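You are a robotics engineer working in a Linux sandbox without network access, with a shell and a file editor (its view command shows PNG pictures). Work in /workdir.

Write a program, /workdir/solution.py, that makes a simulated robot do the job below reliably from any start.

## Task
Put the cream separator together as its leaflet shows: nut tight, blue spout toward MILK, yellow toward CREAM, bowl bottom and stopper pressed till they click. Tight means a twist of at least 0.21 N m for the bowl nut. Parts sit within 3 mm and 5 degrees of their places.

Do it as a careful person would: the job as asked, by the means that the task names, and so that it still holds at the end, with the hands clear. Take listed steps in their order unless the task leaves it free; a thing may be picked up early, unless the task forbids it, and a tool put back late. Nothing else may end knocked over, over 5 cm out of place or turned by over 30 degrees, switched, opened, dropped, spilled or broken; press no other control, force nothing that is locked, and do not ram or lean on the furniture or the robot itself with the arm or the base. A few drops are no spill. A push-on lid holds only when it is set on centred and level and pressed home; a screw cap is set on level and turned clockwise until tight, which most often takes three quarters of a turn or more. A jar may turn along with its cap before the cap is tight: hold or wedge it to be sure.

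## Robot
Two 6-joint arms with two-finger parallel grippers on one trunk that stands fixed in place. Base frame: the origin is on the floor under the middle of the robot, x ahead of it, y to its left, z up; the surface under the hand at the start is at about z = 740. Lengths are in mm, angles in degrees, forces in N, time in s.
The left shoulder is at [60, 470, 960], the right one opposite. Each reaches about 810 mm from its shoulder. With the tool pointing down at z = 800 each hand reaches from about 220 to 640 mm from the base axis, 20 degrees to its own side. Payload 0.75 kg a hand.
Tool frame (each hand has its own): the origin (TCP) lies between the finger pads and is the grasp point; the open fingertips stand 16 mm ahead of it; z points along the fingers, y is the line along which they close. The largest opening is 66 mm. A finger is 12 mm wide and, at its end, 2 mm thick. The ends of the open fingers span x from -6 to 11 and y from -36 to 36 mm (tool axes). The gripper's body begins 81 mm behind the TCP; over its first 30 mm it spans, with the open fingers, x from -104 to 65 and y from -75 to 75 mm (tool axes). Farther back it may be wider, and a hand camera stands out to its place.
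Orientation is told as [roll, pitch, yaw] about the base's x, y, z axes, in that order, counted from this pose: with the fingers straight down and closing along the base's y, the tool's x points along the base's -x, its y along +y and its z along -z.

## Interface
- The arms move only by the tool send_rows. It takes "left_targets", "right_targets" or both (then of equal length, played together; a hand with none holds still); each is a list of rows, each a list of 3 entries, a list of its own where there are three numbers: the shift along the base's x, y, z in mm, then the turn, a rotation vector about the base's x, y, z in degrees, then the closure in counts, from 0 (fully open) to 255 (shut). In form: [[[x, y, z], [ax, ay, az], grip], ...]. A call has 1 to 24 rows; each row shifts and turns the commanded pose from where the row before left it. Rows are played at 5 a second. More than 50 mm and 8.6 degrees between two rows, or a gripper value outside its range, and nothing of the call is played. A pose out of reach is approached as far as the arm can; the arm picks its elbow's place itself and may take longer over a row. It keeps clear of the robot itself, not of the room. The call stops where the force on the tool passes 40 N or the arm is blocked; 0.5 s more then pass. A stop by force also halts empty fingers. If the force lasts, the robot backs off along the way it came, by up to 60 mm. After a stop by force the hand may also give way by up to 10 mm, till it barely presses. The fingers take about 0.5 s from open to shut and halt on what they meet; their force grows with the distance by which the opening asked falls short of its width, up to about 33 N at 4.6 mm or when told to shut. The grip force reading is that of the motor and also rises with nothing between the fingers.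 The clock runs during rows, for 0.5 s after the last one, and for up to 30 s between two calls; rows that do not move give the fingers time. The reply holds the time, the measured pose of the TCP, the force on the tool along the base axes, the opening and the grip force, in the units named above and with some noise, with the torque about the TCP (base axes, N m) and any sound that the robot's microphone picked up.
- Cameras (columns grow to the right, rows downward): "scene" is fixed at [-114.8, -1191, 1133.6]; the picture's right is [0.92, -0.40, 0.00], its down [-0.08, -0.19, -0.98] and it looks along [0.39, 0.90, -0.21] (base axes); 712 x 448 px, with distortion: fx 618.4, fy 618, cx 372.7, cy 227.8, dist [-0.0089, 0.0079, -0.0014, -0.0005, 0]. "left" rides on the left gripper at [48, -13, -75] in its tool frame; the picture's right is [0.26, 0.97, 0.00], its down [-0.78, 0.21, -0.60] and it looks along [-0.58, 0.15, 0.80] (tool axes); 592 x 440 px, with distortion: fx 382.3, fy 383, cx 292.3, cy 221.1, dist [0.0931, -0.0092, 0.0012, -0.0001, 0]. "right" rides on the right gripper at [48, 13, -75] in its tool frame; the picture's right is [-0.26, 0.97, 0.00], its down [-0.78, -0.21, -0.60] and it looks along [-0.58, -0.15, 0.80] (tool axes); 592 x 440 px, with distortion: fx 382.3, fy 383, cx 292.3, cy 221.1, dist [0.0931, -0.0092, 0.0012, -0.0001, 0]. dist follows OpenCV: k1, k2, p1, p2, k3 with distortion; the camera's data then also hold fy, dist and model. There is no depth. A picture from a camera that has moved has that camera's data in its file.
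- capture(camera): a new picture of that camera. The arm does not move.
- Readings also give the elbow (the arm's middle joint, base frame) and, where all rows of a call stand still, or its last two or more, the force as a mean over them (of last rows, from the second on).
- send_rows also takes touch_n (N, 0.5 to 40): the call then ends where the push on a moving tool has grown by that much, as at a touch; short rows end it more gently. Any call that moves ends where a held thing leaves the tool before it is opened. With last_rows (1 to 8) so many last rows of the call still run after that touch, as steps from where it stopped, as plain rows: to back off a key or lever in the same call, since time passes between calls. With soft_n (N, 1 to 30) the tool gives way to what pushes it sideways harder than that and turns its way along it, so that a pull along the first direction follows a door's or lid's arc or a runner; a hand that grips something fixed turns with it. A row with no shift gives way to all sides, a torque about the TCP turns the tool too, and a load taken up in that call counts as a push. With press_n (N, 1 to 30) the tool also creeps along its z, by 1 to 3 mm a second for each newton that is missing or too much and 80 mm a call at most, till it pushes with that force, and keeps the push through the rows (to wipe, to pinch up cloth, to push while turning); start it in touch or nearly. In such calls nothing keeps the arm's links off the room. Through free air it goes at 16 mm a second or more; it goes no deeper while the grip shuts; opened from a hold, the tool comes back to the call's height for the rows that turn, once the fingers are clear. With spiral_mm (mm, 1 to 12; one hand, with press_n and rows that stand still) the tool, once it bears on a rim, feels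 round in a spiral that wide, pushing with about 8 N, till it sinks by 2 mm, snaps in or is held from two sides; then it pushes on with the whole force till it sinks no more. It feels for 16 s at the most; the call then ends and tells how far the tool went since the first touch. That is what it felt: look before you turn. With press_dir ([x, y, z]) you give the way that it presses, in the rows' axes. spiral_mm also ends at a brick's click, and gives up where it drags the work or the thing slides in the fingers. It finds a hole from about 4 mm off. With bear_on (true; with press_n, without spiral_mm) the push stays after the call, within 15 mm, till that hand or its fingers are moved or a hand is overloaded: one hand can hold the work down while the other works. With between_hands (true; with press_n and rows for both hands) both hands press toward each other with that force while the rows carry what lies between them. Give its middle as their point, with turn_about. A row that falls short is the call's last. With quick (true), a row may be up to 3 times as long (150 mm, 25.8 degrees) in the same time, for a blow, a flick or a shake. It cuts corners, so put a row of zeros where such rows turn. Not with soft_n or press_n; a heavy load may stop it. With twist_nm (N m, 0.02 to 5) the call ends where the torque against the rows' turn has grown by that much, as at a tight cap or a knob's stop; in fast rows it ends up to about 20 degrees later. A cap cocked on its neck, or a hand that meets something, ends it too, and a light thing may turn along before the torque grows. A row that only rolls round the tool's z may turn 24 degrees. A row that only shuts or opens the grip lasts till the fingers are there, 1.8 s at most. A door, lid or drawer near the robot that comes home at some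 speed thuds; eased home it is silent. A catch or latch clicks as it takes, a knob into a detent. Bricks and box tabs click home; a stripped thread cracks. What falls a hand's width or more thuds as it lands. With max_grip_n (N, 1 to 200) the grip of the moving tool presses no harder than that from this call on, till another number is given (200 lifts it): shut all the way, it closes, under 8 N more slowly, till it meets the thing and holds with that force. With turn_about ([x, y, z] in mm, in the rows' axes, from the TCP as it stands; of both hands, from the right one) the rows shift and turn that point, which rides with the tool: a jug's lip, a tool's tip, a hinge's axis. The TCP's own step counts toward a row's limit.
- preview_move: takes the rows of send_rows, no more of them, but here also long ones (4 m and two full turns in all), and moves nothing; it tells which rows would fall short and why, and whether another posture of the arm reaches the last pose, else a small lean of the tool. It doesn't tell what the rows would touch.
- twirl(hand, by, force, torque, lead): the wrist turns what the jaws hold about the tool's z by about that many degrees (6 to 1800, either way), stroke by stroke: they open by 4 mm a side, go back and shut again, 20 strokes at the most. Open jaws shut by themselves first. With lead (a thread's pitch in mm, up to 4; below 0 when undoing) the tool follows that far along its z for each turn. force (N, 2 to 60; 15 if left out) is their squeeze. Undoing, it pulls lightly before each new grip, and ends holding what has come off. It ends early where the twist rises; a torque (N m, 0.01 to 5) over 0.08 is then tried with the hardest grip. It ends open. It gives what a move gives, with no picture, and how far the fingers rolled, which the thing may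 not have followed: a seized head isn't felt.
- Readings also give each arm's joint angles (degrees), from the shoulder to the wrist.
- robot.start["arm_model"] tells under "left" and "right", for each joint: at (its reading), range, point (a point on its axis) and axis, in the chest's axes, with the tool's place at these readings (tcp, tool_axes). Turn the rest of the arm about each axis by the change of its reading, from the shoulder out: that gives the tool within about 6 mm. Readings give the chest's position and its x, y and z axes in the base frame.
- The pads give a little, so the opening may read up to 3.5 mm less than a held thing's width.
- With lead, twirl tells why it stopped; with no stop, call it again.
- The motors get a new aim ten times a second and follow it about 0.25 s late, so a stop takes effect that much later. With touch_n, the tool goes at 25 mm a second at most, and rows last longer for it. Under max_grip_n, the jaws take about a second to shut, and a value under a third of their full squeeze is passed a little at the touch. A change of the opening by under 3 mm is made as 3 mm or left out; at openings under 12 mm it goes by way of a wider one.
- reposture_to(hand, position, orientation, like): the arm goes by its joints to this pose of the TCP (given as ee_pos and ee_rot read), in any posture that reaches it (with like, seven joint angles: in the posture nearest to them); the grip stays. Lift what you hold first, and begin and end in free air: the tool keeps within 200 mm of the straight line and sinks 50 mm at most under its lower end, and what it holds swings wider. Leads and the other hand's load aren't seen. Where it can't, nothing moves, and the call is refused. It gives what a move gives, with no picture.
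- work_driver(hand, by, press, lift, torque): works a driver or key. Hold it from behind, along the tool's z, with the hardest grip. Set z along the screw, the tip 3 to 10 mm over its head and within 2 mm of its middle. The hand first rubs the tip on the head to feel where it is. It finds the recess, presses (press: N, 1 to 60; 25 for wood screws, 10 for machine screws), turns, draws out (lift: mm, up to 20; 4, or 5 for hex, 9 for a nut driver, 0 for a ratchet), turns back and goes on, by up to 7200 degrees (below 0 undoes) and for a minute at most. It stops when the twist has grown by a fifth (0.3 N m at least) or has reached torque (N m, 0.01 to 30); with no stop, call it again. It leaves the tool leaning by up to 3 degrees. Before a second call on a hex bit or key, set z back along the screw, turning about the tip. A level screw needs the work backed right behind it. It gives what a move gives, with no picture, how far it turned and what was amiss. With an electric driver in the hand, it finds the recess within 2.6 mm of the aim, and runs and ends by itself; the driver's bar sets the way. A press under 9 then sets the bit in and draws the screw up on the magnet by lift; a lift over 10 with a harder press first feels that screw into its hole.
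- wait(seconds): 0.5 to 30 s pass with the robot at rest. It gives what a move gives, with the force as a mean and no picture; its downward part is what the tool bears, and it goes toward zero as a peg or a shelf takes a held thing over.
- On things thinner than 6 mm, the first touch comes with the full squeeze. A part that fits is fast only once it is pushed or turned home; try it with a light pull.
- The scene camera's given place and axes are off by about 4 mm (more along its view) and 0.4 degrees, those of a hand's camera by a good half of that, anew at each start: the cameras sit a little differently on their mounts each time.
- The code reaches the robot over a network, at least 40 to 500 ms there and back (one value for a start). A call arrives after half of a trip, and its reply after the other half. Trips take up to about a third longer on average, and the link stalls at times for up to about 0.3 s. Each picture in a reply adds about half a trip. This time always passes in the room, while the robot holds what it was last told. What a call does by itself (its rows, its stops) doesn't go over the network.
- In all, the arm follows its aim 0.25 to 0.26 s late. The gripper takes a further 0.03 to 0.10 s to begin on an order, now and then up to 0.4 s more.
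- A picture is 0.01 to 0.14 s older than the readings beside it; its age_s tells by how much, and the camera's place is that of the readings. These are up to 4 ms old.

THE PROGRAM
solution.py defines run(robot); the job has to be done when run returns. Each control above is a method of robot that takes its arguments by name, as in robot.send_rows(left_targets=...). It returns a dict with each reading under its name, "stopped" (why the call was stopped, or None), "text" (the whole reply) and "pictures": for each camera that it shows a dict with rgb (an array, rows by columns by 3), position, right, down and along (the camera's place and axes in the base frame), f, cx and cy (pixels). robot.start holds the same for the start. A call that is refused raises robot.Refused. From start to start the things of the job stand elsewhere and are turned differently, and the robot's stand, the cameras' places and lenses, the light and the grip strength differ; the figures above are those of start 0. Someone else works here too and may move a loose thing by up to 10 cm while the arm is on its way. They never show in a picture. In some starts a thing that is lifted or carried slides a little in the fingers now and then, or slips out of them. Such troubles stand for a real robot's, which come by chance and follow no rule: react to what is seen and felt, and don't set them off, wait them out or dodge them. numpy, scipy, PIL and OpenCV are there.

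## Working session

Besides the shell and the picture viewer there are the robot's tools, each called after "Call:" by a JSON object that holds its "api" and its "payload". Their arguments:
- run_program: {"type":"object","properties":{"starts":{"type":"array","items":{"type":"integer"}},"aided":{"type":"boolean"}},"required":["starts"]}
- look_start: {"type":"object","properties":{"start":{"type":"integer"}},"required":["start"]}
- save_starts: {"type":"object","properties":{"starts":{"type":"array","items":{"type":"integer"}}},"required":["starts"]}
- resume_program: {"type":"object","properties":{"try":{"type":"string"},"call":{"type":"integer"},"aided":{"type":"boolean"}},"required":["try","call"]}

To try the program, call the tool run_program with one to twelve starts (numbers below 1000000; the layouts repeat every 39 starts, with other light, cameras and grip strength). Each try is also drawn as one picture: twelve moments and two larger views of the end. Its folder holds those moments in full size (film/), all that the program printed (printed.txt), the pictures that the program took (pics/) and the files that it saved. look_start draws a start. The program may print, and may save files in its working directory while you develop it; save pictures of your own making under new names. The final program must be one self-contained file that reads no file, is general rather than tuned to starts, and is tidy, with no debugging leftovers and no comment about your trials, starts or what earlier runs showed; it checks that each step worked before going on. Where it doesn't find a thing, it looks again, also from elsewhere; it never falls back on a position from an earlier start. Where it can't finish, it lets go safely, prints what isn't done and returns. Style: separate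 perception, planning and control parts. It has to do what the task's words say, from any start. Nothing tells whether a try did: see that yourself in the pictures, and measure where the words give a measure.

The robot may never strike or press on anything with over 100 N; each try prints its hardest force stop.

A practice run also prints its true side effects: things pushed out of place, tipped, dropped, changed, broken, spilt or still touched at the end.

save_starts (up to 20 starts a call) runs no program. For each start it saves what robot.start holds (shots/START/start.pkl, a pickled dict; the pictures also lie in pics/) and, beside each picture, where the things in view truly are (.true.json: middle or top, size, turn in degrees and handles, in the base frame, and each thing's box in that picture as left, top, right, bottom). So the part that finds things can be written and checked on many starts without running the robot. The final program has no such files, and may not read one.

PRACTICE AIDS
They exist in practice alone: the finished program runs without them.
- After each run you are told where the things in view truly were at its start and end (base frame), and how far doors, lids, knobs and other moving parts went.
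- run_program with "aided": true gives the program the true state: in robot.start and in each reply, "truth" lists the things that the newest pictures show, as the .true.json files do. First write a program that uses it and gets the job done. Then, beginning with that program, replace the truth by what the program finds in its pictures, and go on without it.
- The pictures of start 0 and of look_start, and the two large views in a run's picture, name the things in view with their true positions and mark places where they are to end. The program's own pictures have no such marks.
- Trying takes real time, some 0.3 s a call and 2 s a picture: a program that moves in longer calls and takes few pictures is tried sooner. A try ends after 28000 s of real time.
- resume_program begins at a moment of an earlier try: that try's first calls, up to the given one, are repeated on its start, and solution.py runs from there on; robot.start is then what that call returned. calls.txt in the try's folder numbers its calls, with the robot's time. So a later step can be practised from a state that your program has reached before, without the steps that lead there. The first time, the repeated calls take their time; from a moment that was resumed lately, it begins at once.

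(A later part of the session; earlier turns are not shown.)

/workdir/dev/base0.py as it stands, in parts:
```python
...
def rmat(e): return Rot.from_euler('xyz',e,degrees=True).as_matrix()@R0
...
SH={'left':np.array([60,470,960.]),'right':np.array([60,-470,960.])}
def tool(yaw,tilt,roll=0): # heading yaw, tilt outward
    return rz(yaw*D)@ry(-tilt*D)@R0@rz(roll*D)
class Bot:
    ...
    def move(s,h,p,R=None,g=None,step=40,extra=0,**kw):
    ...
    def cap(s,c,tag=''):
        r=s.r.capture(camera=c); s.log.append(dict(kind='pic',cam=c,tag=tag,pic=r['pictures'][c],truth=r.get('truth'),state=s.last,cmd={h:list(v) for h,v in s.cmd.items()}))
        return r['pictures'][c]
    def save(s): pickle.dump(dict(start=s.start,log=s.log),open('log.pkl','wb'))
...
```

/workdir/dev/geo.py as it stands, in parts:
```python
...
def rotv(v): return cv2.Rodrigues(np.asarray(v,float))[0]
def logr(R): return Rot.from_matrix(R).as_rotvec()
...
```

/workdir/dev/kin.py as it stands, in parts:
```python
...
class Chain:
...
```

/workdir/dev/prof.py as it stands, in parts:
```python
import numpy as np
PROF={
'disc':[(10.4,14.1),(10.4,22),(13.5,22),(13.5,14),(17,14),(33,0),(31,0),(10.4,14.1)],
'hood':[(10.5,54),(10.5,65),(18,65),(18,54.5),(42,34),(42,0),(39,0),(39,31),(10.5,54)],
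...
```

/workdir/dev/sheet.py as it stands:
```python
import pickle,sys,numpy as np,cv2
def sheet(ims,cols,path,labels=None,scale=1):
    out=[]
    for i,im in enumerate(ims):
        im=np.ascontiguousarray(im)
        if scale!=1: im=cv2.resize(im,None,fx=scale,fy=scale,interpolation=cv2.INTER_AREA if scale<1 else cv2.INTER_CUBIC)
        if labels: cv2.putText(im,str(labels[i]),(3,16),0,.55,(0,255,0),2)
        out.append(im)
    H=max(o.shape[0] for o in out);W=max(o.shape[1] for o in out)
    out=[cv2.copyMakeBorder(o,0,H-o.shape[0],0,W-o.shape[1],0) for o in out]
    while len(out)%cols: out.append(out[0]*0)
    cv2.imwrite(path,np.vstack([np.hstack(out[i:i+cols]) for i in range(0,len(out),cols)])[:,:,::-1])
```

View /workdir/pics/a.png

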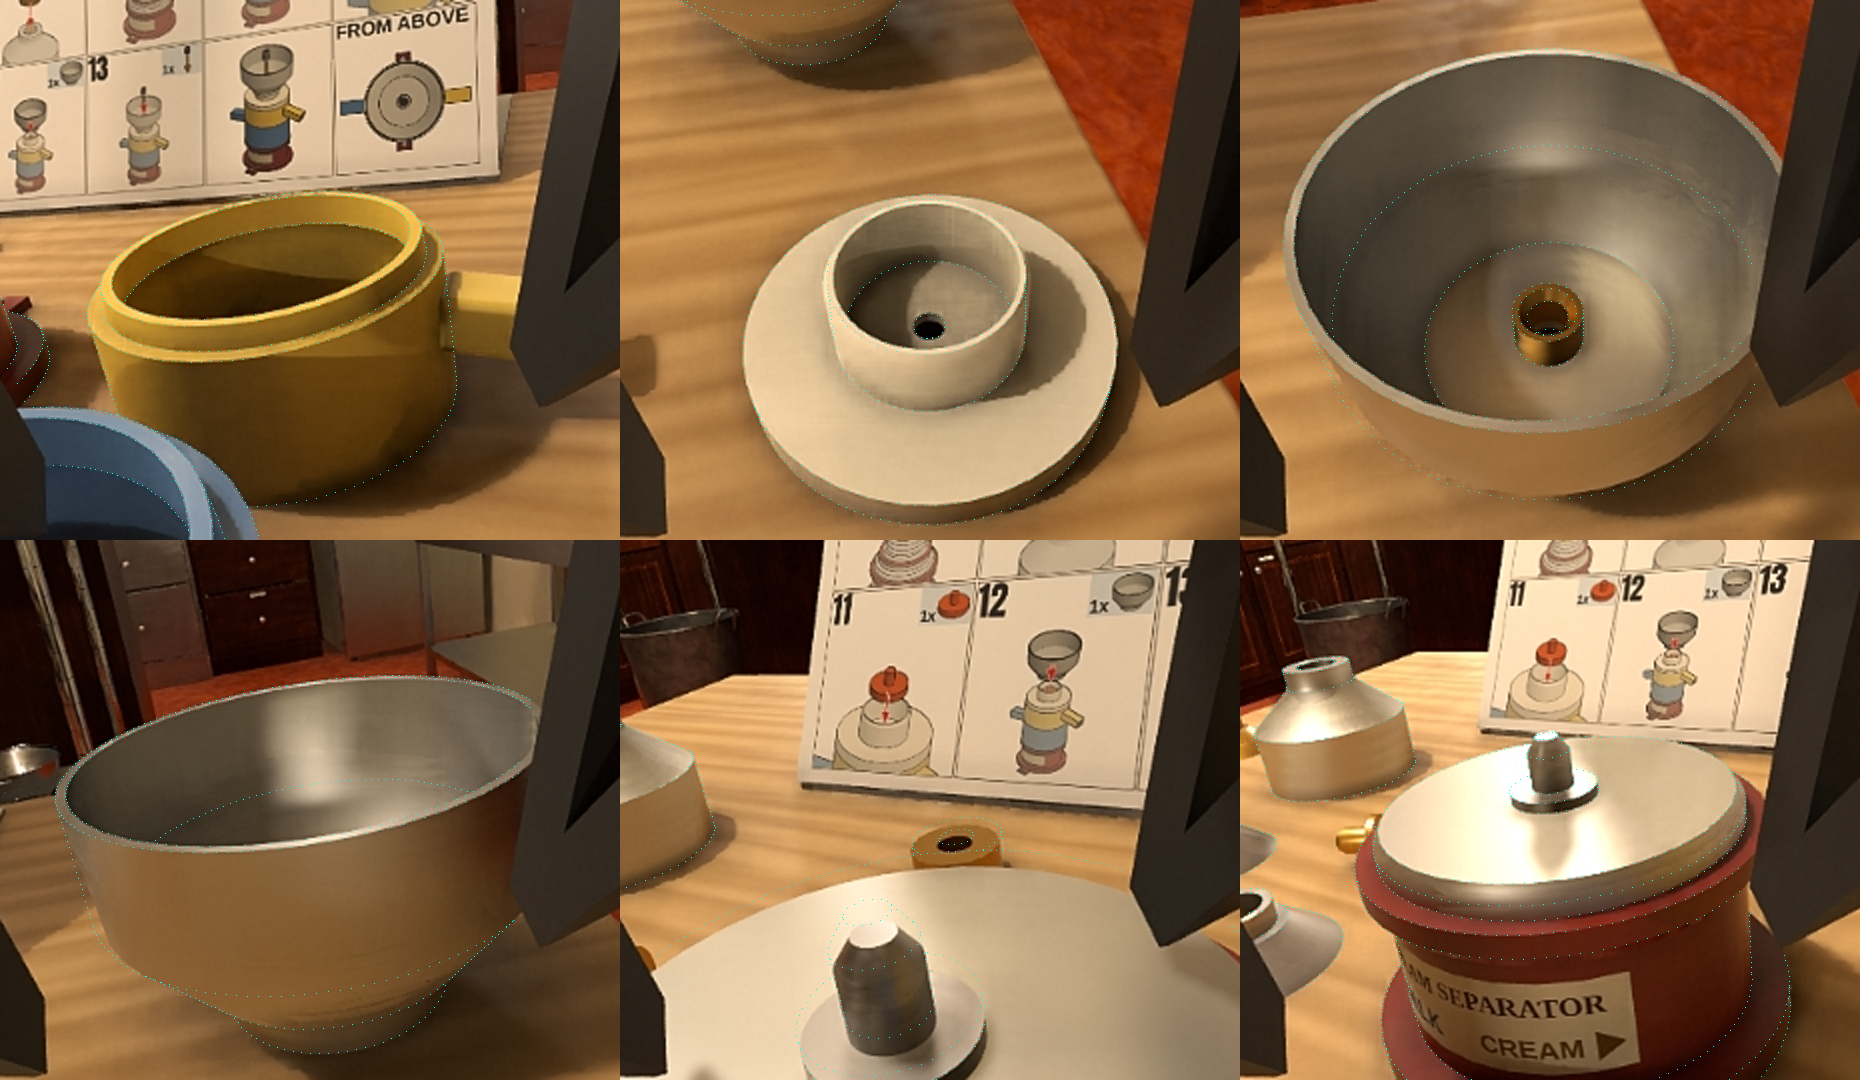

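```bash
cd /workdir; cat > dev/err3.py <<'EOF'
import sys; sys.path.insert(0,'dev')
from sheet import *; from geo import *; from base0 import *; from kin import *
from scipy.optimize import least_squares
np.set_printoptions(precision=2,suppress=True,linewidth=220)
C,Ms,O,PR=pickle.load(open('dev/ba7.pkl','rb'))
LL=pickle.load(open('runs/005_start7/log.pkl','rb')); L=LL['log']; P=[e for e in L if e['kind']=='pic']
bad=(10,12,13,14,15,19,20,21,28,36,37)
G=dict(off=(range(0,6),3),sag=(range(6,10),2),camt=(range(10,13),1.5),camr=(range(13,16),.2),baset=(range(16,19),20),baser=(range(19,21),1),link=(range(21,24),5),toolr=(range(24,27),3),toolt=(range(27,30),10))
for h in('right','left'):
    K=Chain(LL['start']['arm_model'][h],np.array(LL['start']['chest position']))
    dat=[]
    for i,(c,e) in enumerate(zip(C,P)):
        if e['cam']!=h or i in bad: continue
        c0=Cam(e['pic']); p=np.array(e['state'][h+'_ee_pos']); R=rmat(e['state'][h+'_ee_rot']); q=np.radians(e['state'][h+'_joint angles'])[[0,1,3,4,5,6]]
        dat.append((i,q,c0,c,p,R))
    for use in(['off','camt','camr','baset'],['off','sag','camt','camr','baset'],['off','sag','camt','camr','baset','baser'],['off','sag','camt','camr','baset','link'],['off','sag','camt','camr','baset','toolr','toolt'],list(G)):
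        ix=np.array([i for u in use for i in G[u][0]]); sg=np.array([G[u][1] for u in use for i in G[u][0]])
        def res(y,prior=True):
            out=[]; x=np.zeros(30); x[ix]=y
            for i,q,c0,c,p,R in dat:
                t,Q,Pp,A=K.fk(q,True)
                def tau(j,X): return A[j]@np.cross(X-Pp[j],[0,0,-1])/300
                w=Pp[4]; hand=w+.5*(t-w); fore=(Pp[2]+w)/2; up=(Pp[1]+Pp[2])/2
                dq=x[:6]*D; dq[1]+=x[6]*D*(tau(1,up)*.8+tau(1,fore)*.7+tau(1,hand)*1.)/2; dq[2]+=x[7]*D*(tau(2,fore)*.7+tau(2,hand)); dq[3]+=x[8]*D*tau(3,hand)*3; dq[4]+=x[9]*D*tau(4,hand)*3
                t2,Q2=K.fk(q+dq); dR=Q2@Q.T@rotv(R@x[24:27]*D)
                t2=t2+x[21]*(Pp[2]-Pp[1])/300+x[22]*(w-Pp[2])/300+x[23]*(t-w)/200+R@x[27:30]
                ct=t2+dR@(c0.t-t+R@x[10:13]); cR=dR@rotv(R@x[13:16]*D)@c0.R
                B=rotv(np.r_[x[19:21],0]*D); ct=B@(ct-SH[h])+SH[h]+x[16:19]; cR=B@cR
                er=logr(c.R@cR.T); out.append(np.r_[R.T@(c.t-ct+np.cross(er,c.R[:,2]*200)),R.T@er/D])
            out=np.array(out)
            return np.r_[(out*[1,1,1,4,4,4]).ravel()/.2,y/sg] if prior else out
        s=least_squares(res,np.zeros(len(ix)),loss='soft_l1'); x=np.zeros(30); x[ix]=s.x; r=res(s.x,False)
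        print(h,round(s.cost),'rms',np.sqrt((r**2).mean(0)),' '.join(f"{u}{x[list(G[u][0])]}" for u in use))
EOF
python3 dev/err3.py
```

```text
right 95 rms [0.19 0.29 0.45 0.08 0.09 0.08] off[ 0.18 -0.04 -0.3  -0.24 -2.2  -0.51] camt[ 0.03 -4.16 -4.82] camr[-0.21 -0.09  0.03] baset[-8.45 -1.06 -1.  ]
right 81 rms [0.2  0.26 0.44 0.08 0.08 0.05] off[ 0.12  0.29 -0.51 -0.2  -2.12 -0.58] sag[-0.15  0.15  3.8  -0.2 ] camt[-0.04 -3.7  -5.36] camr[-0.24 -0.29  0.02] baset[-8.52 -1.07 -0.8 ]
right 38 rms [0.16 0.26 0.21 0.04 0.04 0.04] off[ 0.13  0.11 -0.47 -0.3  -2.14 -0.54] sag[-0.08  0.13  1.46 -0.09] camt[ 0.59 -3.07 -4.79] camr[-0.07 -0.33  0.02] baset[-7.63 -1.04  0.18] baser[0.02 0.29]
right 77 rms [0.18 0.27 0.46 0.08 0.07 0.05] off[ 0.14  0.31 -0.48 -0.19 -2.1  -0.57] sag[-0.15  0.05  3.53 -0.21] camt[ 0.03 -3.87 -0.64] camr[-0.23 -0.25  0.03] baset[-8.45 -0.91 -1.52] link[-0.19 -0.59 -5.13]
right 75 rms [0.2  0.26 0.43 0.08 0.08 0.05] off[ 0.13  0.32 -0.54 -0.2  -2.06 -0.97] sag[-0.16  0.16  3.72 -0.21] camt[-0.02  0.16 -0.38] camr[-0.    0.01  0.  ] baset[-8.52 -1.02 -0.86] toolr[-0.24 -0.36  0.42] toolt[-0.36 -3.66 -5.28]
right 33 rms [0.15 0.25 0.2  0.04 0.04 0.04] off[ 0.14  0.13 -0.51 -0.3  -2.07 -0.53] sag[-0.1   0.11  1.31 -0.1 ] camt[ 0.05  0.07 -0.42] camr[ 0.   -0.01  0.  ] baset[-7.63 -0.89 -0.45] baser[0.02 0.29] link[ 0.01 -0.31 -1.22] toolr[-0.07 -0.35  0.03] toolt[ 0.2  -3.25 -3.69]
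left 84 rms [0.28 0.37 0.41 0.09 0.08 0.08] off[-0.41 -0.   -0.56  1.27  1.54  2.52] camt[ 3.17  5.21 -3.57] camr[ 0.01  1.07 -0.04] baset[ 4.94  0.59 -2.49]
left 66 rms [0.16 0.31 0.41 0.07 0.06 0.06] off[-0.49 -0.21 -0.14  1.23  1.85  2.45] sag[ 0.17 -0.49  5.69 -0.1 ] camt[ 3.1   4.41 -3.87] camr[ 0.09  0.91 -0.03] baset[ 4.94  0.62 -3.5 ]
left 29 rms [0.17 0.2  0.14 0.04 0.03 0.04] off[-0.48 -0.65 -0.19  1.12  1.93  2.49] sag[ 0.13 -0.24  2.13 -0.05] camt[ 3.01  3.25 -3.01] camr[-0.13  0.67 -0.04] baset[ 6.46  0.99 -2.68] baser[0.   0.52]
left 63 rms [0.17 0.32 0.4  0.07 0.06 0.06] off[-0.49 -0.14 -0.19  1.24  1.8   2.44] sag[ 0.15 -0.35  5.88 -0.1 ] camt[ 2.88  4.33 -1.27] camr[ 0.09  0.81 -0.03] baset[ 4.69  1.02 -1.65] link[-0.25  0.94 -2.06]
left 58 rms [0.16 0.32 0.41 0.08 0.06 0.06] off[-0.5  -0.27 -0.11  1.23  1.78  1.72] sag[ 0.2  -0.52  5.76 -0.1 ] camt[ 0.8   0.01 -1.03] camr[-0.01  0.   -0.01] baset[ 4.82  0.62 -3.81] toolr[ 0.09  0.99 -0.75] toolt[ 3.9   4.15 -2.25]
left 24 rms [0.17 0.2  0.12 0.05 0.03 0.04] off[-0.48 -0.69 -0.19  1.12  1.85  1.43] sag[ 0.14 -0.27  1.91 -0.05] camt[ 0.66 -0.02 -0.92] camr[-0.    0.01 -0.01] baset[ 6.32  0.91 -3.47] baser[0.   0.52] link[ 0.15 -0.19 -0.49] toolr[-0.15  0.8  -1.09] toolt[ 3.82  3.49 -1.35]
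```

```bash
cd /workdir
python3 - <<'EOF'
import pickle,sys; sys.path.insert(0,'dev')
from geo import *
PR=pickle.load(open('dev/ba7.pkl','rb'))[3]
s=open('dev/prof.py').read()
new='import numpy as np\nPROF={\n'+''.join(f"'{k}':{[tuple(x) for x in (v.round(1)+0.).tolist()]},\n" for k,v in PR.items())+'}\n'
open('dev/prof.py','w').write(new+s[s.index('PROF={k'):])
EOF
cat > dev/e2.py <<'EOF'
def run(robot):
    b=Bot(robot)
    try:
        h='right'; b.move('left',[350,400,900],tool(-20,0))
        p0=np.array([420,-110,880.]); b.move(h,p0+[0,0,40],tool(45,10)); b.move(h,p0)
        for k in range(3): b.move(h,p0)
        u=np.array([1,1,0])/2**.5; v=np.array([-1,1,0])/2**.5; z=np.array([0,0,1.])
        for ax in(z,u,v):
            p=p0.copy()
            for s in [2]*10+[-2]*10+[-1]*4:
                p=p+s*ax; b.move(h,p)
            b.move(h,p0)
        for k in range(25):
            rg=np.random.default_rng(k); b.move(h,p0+rg.normal(size=3)*15,Rot.from_rotvec(rg.normal(size=3)*3*D).as_matrix()@tool(45,10),step=rg.choice([3,10,40]))
            if k%5==0: b.move(h,b.cmd[h][0],extra=5)
        b.move(h,[450,-400,950],tool(10,0))
        for hh in('right','left'):
            for g in(0,64,128,192,230,255,0):
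                b.move(hh,b.cmd[hh][0],g=g,extra=2); b.cap(hh,str(g)); print(g,b.last[hh+'_opening'],b.last[hh+'_grasp_force'])
    finally: b.save()
EOF
cat dev/base0.py dev/e2.py > solution.py
```

```text
(no output)
```

Call:
{"api": "run_program", "payload": {"starts": [7], "aided": true}}

```text
start 7: the program ran to its end; ended at 144 s after 140 calls; force stops 0; side effects: none; picture: runs/006_start7/film.png
truly, at the start (base frame, mm): rubber ring middle [305.0, 159.0, 751.0], turned -97.0 degrees; steel disc middle [389.0, 23.0, 751.0], turned 34.0 degrees; steel disc middle [436.0, 121.0, 751.0], turned -89.0 degrees; steel disc middle [431.0, 274.0, 751.0], turned -90.0 degrees; brass top disc middle [556.0, 271.0, 751.0], turned -93.0 degrees; bowl hood middle [545.0, 144.0, 772.0], turned -95.0 degrees; blue milk spout middle [284.0, -279.0, 772.0], turned 99.0 degrees; yellow cream spout middle [430.0, -284.0, 766.0], turned -90.0 degrees; float chamber middle [412.0, -467.0, 759.0], turned 177.0 degrees; orange float middle [555.0, -245.0, 752.0], turned 1.0 degrees; milk can middle [601.0, -457.0, 779.0], turned -135.0 degrees; bowl bottom middle [279.0, 7.0, 786.0], turned -86.0 degrees; bowl nut middle [564.0, -22.0, 747.0], turned 139.0 degrees; can stopper middle [477.0, 7.0, 751.0], turned -135.0 degrees; ring rest middle [305.0, 159.0, 744.0], turned -97.0 degrees; stopper holder middle [260.0, -100.0, 751.0], turned -90.0 degrees
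truly, at the end (base frame, mm): rubber ring middle [305.0, 159.0, 751.0], turned -97.0 degrees; steel disc middle [389.0, 23.0, 751.0], turned 34.0 degrees; steel disc middle [436.0, 121.0, 751.0], turned -89.0 degrees; steel disc middle [431.0, 274.0, 751.0], turned -90.0 degrees; brass top disc middle [556.0, 271.0, 751.0], turned -93.0 degrees; bowl hood middle [545.0, 144.0, 772.0], turned -95.0 degrees; blue milk spout middle [284.0, -279.0, 772.0], turned 99.0 degrees; yellow cream spout middle [430.0, -284.0, 766.0], turned -90.0 degrees; float chamber middle [412.0, -467.0, 759.0], turned 177.0 degrees; orange float middle [555.0, -245.0, 752.0], turned 1.0 degrees; milk can middle [601.0, -457.0, 779.0], turned -135.0 degrees; bowl bottom middle [279.0, 7.0, 786.0], turned -86.0 degrees; bowl nut middle [564.0, -22.0, 747.0], turned 139.0 degrees; ring rest middle [305.0, 159.0, 744.0], turned -97.0 degrees; stopper holder middle [260.0, -100.0, 751.0], turned -90.0 degrees; separator leaflet middle [720.0, -107.0, 873.0], turned -89.0 degrees
0 66.1 0.0
64 49.0 0.2
128 33.1 0.0
192 16.0 0.1
230 6.1 0.0
255 0.0 22.6
0 65.7 0.0
0 66.1 0.1
64 49.0 0.1
128 33.1 0.0
192 16.0 0.1
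230 6.1 0.1
255 0.0 23.1
0 66.1 0.1
```

```bash
cd /workdir; cat > dev/fr.py <<'EOF'
import sys; sys.path.insert(0,'dev')
from sheet import *; from geo import *; from base0 import *; from kin import *
np.set_printoptions(precision=2,suppress=True,linewidth=220)
LL=pickle.load(open('runs/006_start7/log.pkl','rb')); L=LL['log']; h='right'
K=Chain(LL['start']['arm_model'][h],np.array(LL['start']['chest position']))
M=[e for e in L if e['kind']=='move' and e['hand']==h]
q0=None
for i,e in enumerate(M[:110]):
    r=e['r']; q=np.radians(r[h+'_joint angles'])[[0,1,3,4,5,6]]; qc=K.ik(*e['cmd'],q); qm=K.ik(np.array(r[h+'_ee_pos']),rmat(r[h+'_ee_rot']),q)
    if i==1: q0=qc
    if i and (i<32 or i>79 or i%2==0): print(i,'cmd',(qc-q0)/D,'err',(qm-qc)/D,'pos',(r[h+'_ee_pos']-M[1]['cmd'][0]).round(1),r[h+'_ft_force'])
P=[e for e in L if e['kind']=='pic']
sheet([e['pic']['rgb'][::-1,::-1] for e in P[:6]],3,'pics/a.png',scale=.9)
EOF
python3 dev/fr.py | sed 's/  */ /g'
```

```text
1 cmd [0. 0. 0. 0. 0. 0.] err [-0.3 -0.51 0.25 0.65 0.26 -0.64] pos [-0.6 -1.6 3. ] [0.0, 0.3, 0.9]
2 cmd [-0. 0. -0. 0. 0. -0.] err [-0.3 -0.47 0.29 0.65 0.19 -0.65] pos [-0.6 -1.6 2.5] [0.4, 0.1, 1.2]
3 cmd [ 0. -0. 0. -0. 0. -0.] err [-0.36 -0.42 0.27 0.79 0.16 -0.77] pos [-0.4 -1.6 2.2] [0.1, 0.9, 1.0]
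4 cmd [ 0. -0. 0. -0. 0. -0.] err [-0.36 -0.37 0.21 0.78 0.26 -0.77] pos [-0.5 -1.7 2. ] [0.9, -0.5, 1.6]
5 cmd [ 0. -0.15 -0.15 0. 0.31 -0. ] err [-0.36 -0.23 0.43 0.78 -0.09 -0.77] pos [-0.6 -1.8 1.8] [-0.3, -0.3, 1.9]
6 cmd [ 0. -0.3 -0.31 0. 0.61 -0. ] err [-0.36 -0.12 0.69 0.78 -0.46 -0.77] pos [-0.8 -2. 1.6] [1.3, 1.1, -0.2]
7 cmd [ 0. -0.45 -0.47 0. 0.92 -0. ] err [-0.36 0.02 0.82 0.78 -0.44 -0.77] pos [-1.5 -2.7 1.6] [-0.5, -0.5, -0.6]
8 cmd [ 0. -0.6 -0.63 0. 1.23 -0. ] err [-0.36 0.18 1.04 0.78 -0.51 -0.76] pos [-2.3 -3.5 1.1] [-0.1, 0.2, -0.7]
9 cmd [ 0. -0.74 -0.8 0. 1.54 -0. ] err [-0.36 0.33 1.16 0.77 -0.48 -0.77] pos [-2.9 -4.2 1.1] [-0.2, 0.1, -1.9]
10 cmd [ 0. -0.88 -0.97 0. 1.85 -0. ] err [-0.36 0.46 1.26 0.77 -0.42 -0.75] pos [-3.6 -4.8 1.3] [-1.1, -0.7, -0.8]
11 cmd [ 0. -1.02 -1.14 0. 2.16 -0. ] err [-0.36 0.55 1.48 0.76 -0.62 -0.75] pos [-4. -5.2 1.5] [-1.3, -0.4, -2.1]
12 cmd [ 0. -1.16 -1.31 0. 2.47 -0. ] err [-0.35 0.72 1.27 0.76 -0.49 -0.73] pos [-3.7 -4.8 3. ] [-0.5, -0.8, -1.8]
13 cmd [ 0. -1.3 -1.49 0. 2.79 -0. ] err [-0.35 0.86 1.18 0.77 -0.33 -0.84] pos [-3.8 -4.9 4.2] [0.3, -1.1, -3.0]
14 cmd [ 0. -1.43 -1.67 0. 3.1 -0. ] err [-0.33 0.96 1.07 0.76 -0.32 -0.8 ] pos [-3.6 -4.4 5.9] [-1.1, -0.1, -0.7]
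15 cmd [ 0. -1.3 -1.49 0. 2.79 -0. ] err [-0.33 0.77 0.93 0.77 -0.09 -0.81] pos [-3.5 -4.3 6.2] [0.5, 1.0, -0.8]
16 cmd [ 0. -1.16 -1.31 0. 2.47 -0. ] err [-0.32 0.63 0.66 0.77 0.01 -0.8 ] pos [-2.7 -3.4 6.8] [2.4, 1.7, 0.0]
17 cmd [ 0. -1.02 -1.14 0. 2.16 -0. ] err [-0.32 0.5 0.46 0.77 0.24 -0.8 ] pos [-2.4 -3.1 6.9] [0.8, 0.7, 0.1]
18 cmd [ 0. -0.88 -0.97 0. 1.85 -0. ] err [-0.32 0.32 0.41 0.76 0.08 -0.71] pos [-1.6 -2.4 6.9] [2.4, 3.1, 0.5]
19 cmd [ 0. -0.74 -0.8 0. 1.54 -0. ] err [-0.34 0.18 0.34 0.77 -0.01 -0.73] pos [-0.9 -1.9 6.6] [0.9, 0.6, 0.0]
20 cmd [ 0. -0.6 -0.63 0. 1.23 -0. ] err [-0.31 0.02 0.48 0.76 0. -0.71] pos [-1.5 -2.2 5.2] [1.2, 0.8, 0.2]
21 cmd [ 0. -0.45 -0.47 0. 0.92 -0. ] err [-0.3 -0.14 0.4 0.77 0.04 -0.7 ] pos [-1.2 -1.8 5. ] [2.8, 1.4, 0.7]
22 cmd [ 0. -0.3 -0.31 0. 0.61 -0. ] err [-0.34 -0.29 0.55 0.78 -0.06 -0.75] pos [-1.2 -2.2 3.6] [1.6, 1.5, 1.5]
23 cmd [ 0. -0.15 -0.15 0. 0.31 -0. ] err [-0.34 -0.41 0.38 0.78 0.13 -0.75] pos [-0.9 -1.9 3.5] [-0.1, 0.3, 1.3]
24 cmd [-0. 0. -0. 0. 0. -0.] err [-0.33 -0.45 0.27 0.78 0.18 -0.75] pos [-0.6 -1.5 2.4] [1.1, 0.3, 1.3]
25 cmd [-0. 0.08 0.08 -0. -0.15 0. ] err [-0.33 -0.56 0.37 0.78 0.19 -0.75] pos [-0.9 -1.8 1.8] [0.1, 0.1, 1.3]
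26 cmd [-0. 0.15 0.15 -0. -0.3 0. ] err [-0.33 -0.55 0.42 0.78 0.04 -0.75] pos [-0.7 -1.6 0.6] [0.9, 0.5, 0.7]
27 cmd [-0. 0.23 0.23 -0. -0.46 0. ] err [-0.32 -0.41 0.21 0.78 0.21 -0.74] pos [-0.5 -1.3 -0.6] [0.3, 0.2, 1.5]
28 cmd [-0. 0.31 0.3 -0. -0.61 0. ] err [-0.32 -0.45 0.18 0.78 0.28 -0.74] pos [-0.5 -1.3 -1.1] [0.2, -0.3, 1.0]
29 cmd [-0. -0. 0. 0. 0. -0.] err [-0.33 -0.15 0.64 0.79 -0.48 -0.76] pos [-0.7 -1.6 -1.8] [-0.5, 0.2, -0.4]
30 cmd [-0. 0.36 -0.62 0. 0.26 -0. ] err [-0.28 -0.49 1.13 0.77 -0.34 -0.69] pos [-1.5 -1.8 -1.6] [-3.1, -2.8, -0.7]
31 cmd [-0. 0.73 -1.25 0. 0.52 -0. ] err [-0.3 -0.48 1.35 0.77 -0.36 -0.72] pos [-0.7 -1.3 -2.8] [-3.3, -3.2, -0.7]
32 cmd [-0. 1.1 -1.89 0. 0.79 -0. ] err [-0.29 -0.51 1.41 0.77 -0.39 -0.69] pos [ 0.5 0.1 -2.8] [-3.3, -2.6, -0.2]
34 cmd [-0. 1.84 -3.17 0. 1.33 -0. ] err [-0.29 -0.39 1.22 0.76 -0.43 -0.69] pos [ 4.1 3.6 -2.9] [-2.9, -2.8, -0.5]
36 cmd [-0. 2.59 -4.47 0. 1.89 -0. ] err [-0.26 -0.4 1.26 0.75 -0.35 -0.65] pos [ 6.5 6.3 -3. ] [-3.2, -3.4, 1.1]
38 cmd [-0. 3.35 -5.8 0. 2.46 -0. ] err [-0.24 -0.49 1.3 0.74 -0.3 -0.62] pos [ 9.1 9.1 -2.4] [-2.7, -3.5, -0.8]
40 cmd [-0. 3.35 -5.8 0. 2.46 -0. ] err [-0.25 -0.11 0.69 0.74 -0.07 -0.63] pos [10.5 10.4 -2.7] [0.4, 0.5, 0.4]
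42 cmd [-0. 2.59 -4.47 0. 1.89 -0. ] err [-0.25 0.6 0.33 0.74 0.07 -0.63] pos [ 7.9 7.8 -7.3] [2.2, 2.3, 0.3]
44 cmd [-0. 1.84 -3.17 0. 1.33 -0. ] err [-0.25 1.26 0.28 0.74 0.07 -0.63] pos [ 4.5 4.5 -12.9] [2.9, 3.5, -0.6]
46 cmd [-0. 1.1 -1.89 0. 0.79 -0. ] err [-0.26 1.35 0.03 0.75 0.22 -0.65] pos [ 2.2 2.1 -12.4] [3.0, 3.9, -0.9]
48 cmd [-0. 0.36 -0.62 0. 0.26 -0. ] err [-0.25 1.22 0.23 0.75 0.06 -0.65] pos [ -0.9 -0.9 -12.1] [3.7, 4.4, -0.8]
50 cmd [ 0. -0.18 0.31 -0. -0.13 0. ] err [-0.29 1.14 0.34 0.76 0.13 -0.71] pos [ -3.3 -3.8 -11.9] [3.1, 3.7, -1.5]
52 cmd [ 0. -0.54 0.93 -0. -0.39 0. ] err [-0.27 1.27 0.17 0.76 0.07 -0.68] pos [ -4.2 -4.4 -12.1] [3.9, 4.0, -1.1]
54 cmd [-0. 0. -0. 0. 0. -0.] err [-0.24 0.5 1.46 0.76 -0.45 -0.66] pos [ -5.2 -5.1 -11.9] [-1.2, -1.1, -0.5]
56 cmd [ 0.48 0. -0.01 -0.1 0. 0.53] err [-0.33 0.46 1.33 0.89 -0.49 -0.71] pos [ -7.1 -1.9 -10.9] [0.4, -0.3, -1.2]
58 cmd [ 0.97 0.01 -0.02 -0.2 0.01 1.06] err [-0.36 0.4 1.26 0.91 -0.37 -0.74] pos [ -9.7 0.8 -10.1] [-1.2, -1.0, -0.8]
60 cmd [ 1.45 0.03 -0.05 -0.3 0.02 1.59] err [-0.4 0.41 1.21 0.94 -0.33 -0.9 ] pos [-12.2 3.5 -9.9] [-1.3, -1.3, -0.7]
62 cmd [ 1.93 0.05 -0.08 -0.4 0.04 2.12] err [-0.32 0.33 1.25 0.82 -0.4 -0.76] pos [-15.1 6.6 -9.4] [-1.2, -1.6, -0.8]
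64 cmd [ 2.41 0.08 -0.13 -0.5 0.06 2.64] err [-0.4 0.3 1.21 0.83 -0.34 -0.74] pos [-17.4 9. -9. ] [-1.7, -1.5, -1.7]
66 cmd [ 1.93 0.05 -0.08 -0.4 0.04 2.12] err [-0.08 0.29 1.15 0.75 -0.35 -0.38] pos [-16.2 8.3 -8.5] [-0.1, -0.4, -0.4]
68 cmd [ 1.45 0.03 -0.05 -0.3 0.02 1.59] err [-0.03 0.36 0.97 0.63 -0.25 -0.37] pos [-13.1 5.9 -8.3] [-0.1, 0.8, -0.3]
70 cmd [ 0.97 0.01 -0.02 -0.2 0.01 1.06] err [-0.12 0.37 0.88 0.64 -0.16 -0.47] pos [-9.6 2.7 -7.9] [0.0, 0.6, 0.0]
72 cmd [ 0.48 0. -0.01 -0.1 0. 0.53] err [-0.03 0.34 0.92 0.61 -0.26 -0.36] pos [-7.2 0.6 -7.8] [0.7, 0.2, -1.3]
74 cmd [ 0. 0. -0. -0. 0. -0.] err [-0.07 0.33 0.87 0.61 -0.2 -0.4 ] pos [-4.1 -2.4 -7.5] [-0.1, -0.7, -0.9]
76 cmd [-0.24 0. -0. 0.05 0. -0.26] err [-0.02 0.33 0.8 0.71 -0.12 -0.41] pos [-3.1 -3.2 -7.1] [-0.2, 1.0, -1.2]
78 cmd [-0.48 0. -0.01 0.1 0. -0.53] err [ 0.04 0.32 0.83 0.7 -0.14 -0.34] pos [-2.1 -4.3 -7.2] [0.5, 0.2, 0.0]
80 cmd [-0.04 -1.51 0.78 -0.83 -0.63 -0.82] err [-0.4 1.11 0.14 1.09 0.41 -0.64] pos [-0.5 -4.8 -1.3] [3.0, 3.0, -0.3]
81 cmd [-0.04 -1.51 0.78 -0.83 -0.63 -0.82] err [-0.41 1. 0.3 1.1 0.26 -0.66] pos [-0.6 -5. -1.1] [2.9, 3.3, -1.3]
82 cmd [ 0.84 4.94 -10.04 -0.8 9.79 -0.3 ] err [-0.37 -0.62 1.69 0.66 -0.67 -0.48] pos [2.2 7.5 1.8] [-3.4, -3.3, -0.3]
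83 cmd [-0.45 5.43 -8.82 -1.09 12.35 -3.62] err [-0.29 -0.81 0.95 0.88 -0.72 -0.25] pos [ 1.7 -8.5 -3.8] [0.0, 0.4, 0.3]
84 cmd [-4.98 -0.98 0.38 -1.65 0.71 -3.76] err [-0.23 1.23 0.29 1.02 0.2 -0.57] pos [ 26.9 -40.2 -6.3] [3.2, 3.0, -0.8]
85 cmd [ 1.55 -6.08 5.78 -3.06 -4.48 2.92] err [-0.33 1.29 0.14 1.12 0.09 -1.15] pos [-11.7 -4.3 12.7] [3.4, 3.3, -0.9]
86 cmd [-2.14 -2.75 5.35 4.36 -0.89 -4.33] err [-0.24 -0.62 0.89 0.81 -0.35 -0.42] pos [-14.3 -21.6 -2.8] [-0.6, -0.9, 1.0]
87 cmd [-2.14 -2.75 5.35 4.36 -0.89 -4.33] err [-0.24 -0.56 0.86 0.8 -0.28 -0.41] pos [-14.4 -21.7 -3.2] [-0.1, 0.4, 0.1]
88 cmd [ -0.1 10.18 -10.5 2.84 2.88 -5.24] err [-0.36 -0.6 1.97 1.21 -0.95 -0.68] pos [ 11.3 22.4 -42.4] [-3.6, -3.8, -0.1]
89 cmd [ 1.75 1.55 -1.88 -4.18 1.49 6.37] err [-0.36 1.28 -0.05 1.25 -0.12 -1.18] pos [ -1.4 3.8 -15.4] [3.1, 3.6, -1.6]
90 cmd [ 3.2 -5.63 14.83 -9.18 -12.7 9.06] err [-0.35 1.01 -0.17 1.3 0.52 -1.37] pos [-28.1 -22.2 -28.7] [3.2, 3.4, -0.8]
91 cmd [-0.15 1.57 2.45 4.4 -2.97 -0.75] err [-0.23 -0.43 1.35 0.54 -0.49 -0.66] pos [-15.4 -0.5 -27.7] [-3.4, -3.3, 0.2]
92 cmd [ 0.46 -3.01 7.77 0.02 -5.85 0.07] err [-0.52 1.39 -0.02 1.31 0.14 -1.16] pos [-17.8 -13.4 -23.5] [2.0, 2.6, -1.2]
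93 cmd [ 0.46 -3.01 7.77 0.02 -5.85 0.07] err [-0.52 1.36 0.01 1.18 0.14 -1.07] pos [-17.7 -13.7 -23.4] [2.8, 2.1, -0.2]
94 cmd [ 2.43 1.89 -7.02 -2.65 5.72 4.88] err [-0.42 -0.3 1.13 0.82 -0.63 -0.86] pos [-0.8 17.1 15.1] [-2.4, -2.6, -0.2]
95 cmd [-0.46 2.38 -6.46 4.94 5.93 1.67] err [-0.07 -0.43 0.38 0.49 -0.54 -0.34] pos [-0.3 16.6 13.4] [-1.2, 0.3, -0.1]
96 cmd [ -7.6 -1.1 -1.3 4.52 5.62 -10.33] err [-0.12 1.13 0.14 1.06 -0.01 -0.54] pos [ 24.5 -45.6 4.1] [4.0, 2.1, -1.0]
97 cmd [ 0.53 4.53 -3.24 -7.37 4.18 -0.53] err [-0.33 -0.28 0.89 0.97 -0.05 -0.7 ] pos [ 7.2 -17.9 -25.9] [-3.1, -4.0, 0.6]
98 cmd [ 0.49 -3.65 4.69 0.36 1.19 -2.09] err [-0.3 1.26 -0.11 0.62 0.25 -0.61] pos [-22.4 -15.9 -4.2] [3.5, 3.2, -0.7]
99 cmd [ 0.49 -3.65 4.69 0.36 1.19 -2.09] err [-0.3 1.22 -0.08 0.73 0.27 -0.57] pos [-22.7 -15.8 -4. ] [3.4, 2.6, -0.4]
100 cmd [-0.85 -0.01 -3.15 6.68 4.97 -1.87] err [-0.2 -0.51 1.33 0.56 -0.54 -0.65] pos [-11.9 6.3 13.4] [-2.5, -2.6, -0.4]
101 cmd [ 1.74 2.78 -2.69 -8.32 -1.03 5.08] err [-0.51 -0.46 0.59 1.29 0.13 -0.93] pos [14.9 2. -7.7] [-0.7, -0.9, 1.2]
102 cmd [-1.81 0.33 -3.16 2.54 9.6 -5.34] err [-0.07 1.12 0.73 0.55 -0.27 -0.17] pos [-10.5 -19.1 -3. ] [-0.2, 1.0, -0.9]
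103 cmd [ 1.91 2.51 -5.9 -0.86 6.17 6.6 ] err [-0.4 -0.73 1.53 1.17 -0.24 -1.26] pos [-9.9 10.4 4.7] [-2.5, -2.8, 0.6]
104 cmd [ 1.44 0.35 -4.89 1.17 4.7 2.58] err [-0.16 1.17 0.23 0.56 0.06 -0.15] pos [-7.4 16.3 9.2] [3.5, 3.0, -0.6]
105 cmd [ 1.44 0.35 -4.89 1.17 4.7 2.58] err [-0.16 1.12 0.26 0.56 0.07 -0.15] pos [-7.5 16.2 9.4] [2.9, 3.2, -0.2]
106 cmd [ 0.25 3.7 -0.23 3.72 -7.17 0.91] err [ 0.02 -0.5 0.18 0.6 0.31 -0.49] pos [ 3.3 23.2 -23.3] [0.9, 0.2, 2.0]
107 cmd [-0.21 -0.78 5.03 1.31 0.1 4.07] err [-0.14 1.09 0.14 0.98 -0.53 -0.79] pos [-22.8 -17.5 -29.1] [3.3, 3.2, -2.0]
108 cmd [ 1.47 5.51 -9.82 -5.23 10.6 9.3 ] err [-0.45 -0.67 1.45 1.16 -0.71 -0.99] pos [ 5.5 0. -2.5] [-2.5, -2.2, 0.1]
109 cmd [-0.75 4.47 -4.15 -1.3 -0.64 0.45] err [-0.23 0.42 -0.04 0.72 0.45 -0.22] pos [ 18.8 3.7 -21.4] [1.9, 2.4, -0.2]
```

View /workdir/pics/a.png

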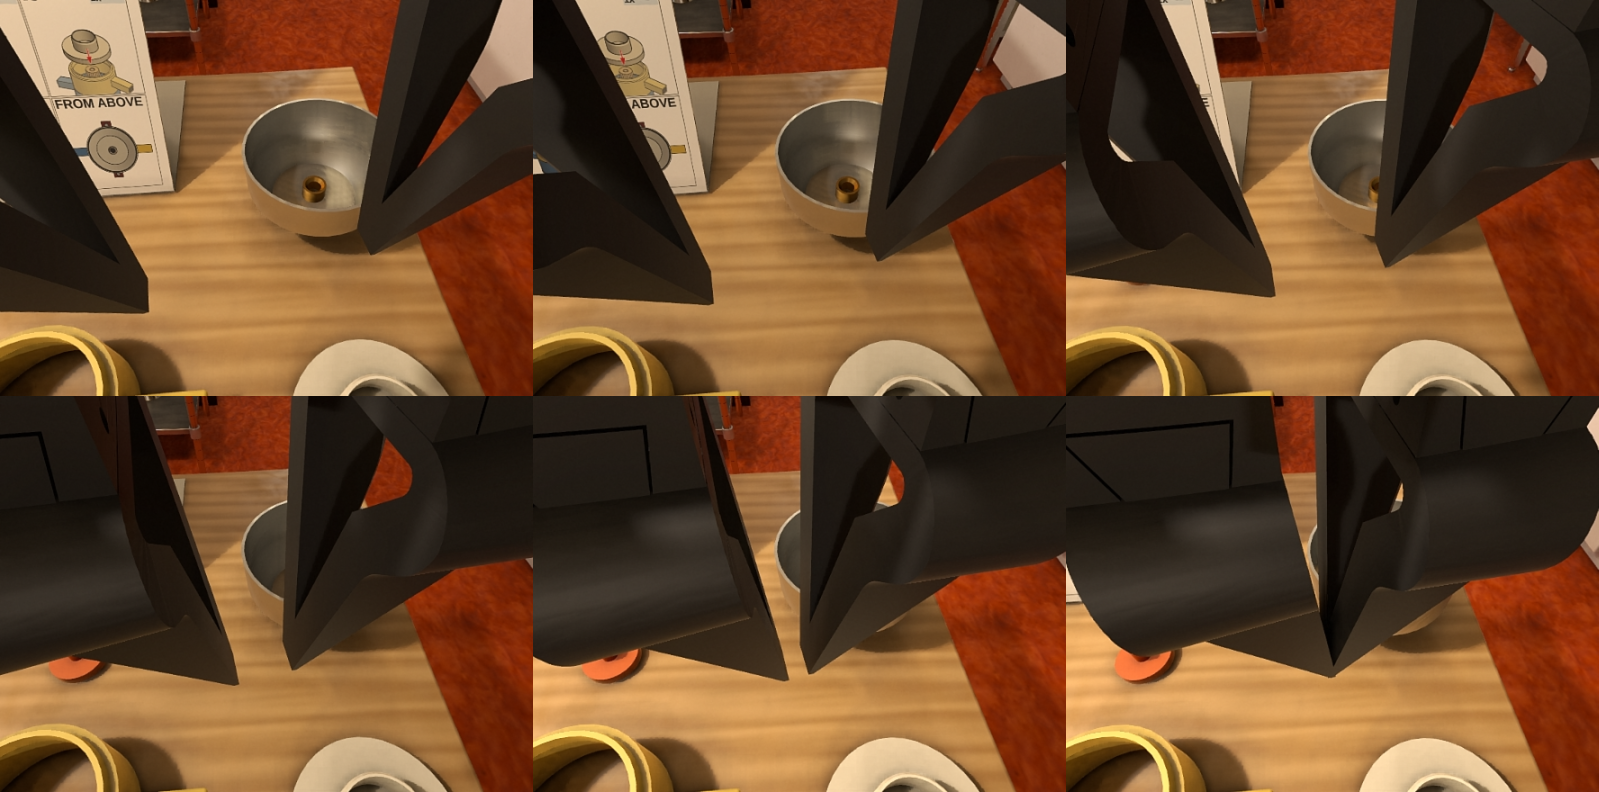

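```bash
cd /workdir
python3 - <<'EOF'
import sys; sys.path.insert(0,'dev')
from sheet import *; from geo import *
L=pickle.load(open('runs/006_start7/log.pkl','rb'))['log']; P=[e for e in L if e['kind']=='pic']
ims=[]
for i in(0,2,4,5):
    im=(255*np.clip(P[i]['pic']['rgb']/140.,0,1)**.6).astype(np.uint8); im=cv2.resize(im,None,fx=1.5,fy=1.5,interpolation=cv2.INTER_CUBIC)
    for v in range(0,600,50):
        for u in range(0,450,50): cv2.drawMarker(im,(int(v*1.5),int(u*1.5)),(0,0,255),cv2.MARKER_CROSS,5)
        cv2.putText(im,str(v),(int(v*1.5),12),0,.4,(0,0,255),1); cv2.putText(im,str(v),(0,int(v*1.5)),0,.4,(0,255,255),1)
    ims.append(im)
sheet(ims,2,'pics/a.png')
EOF
```

```text
(no output)
```

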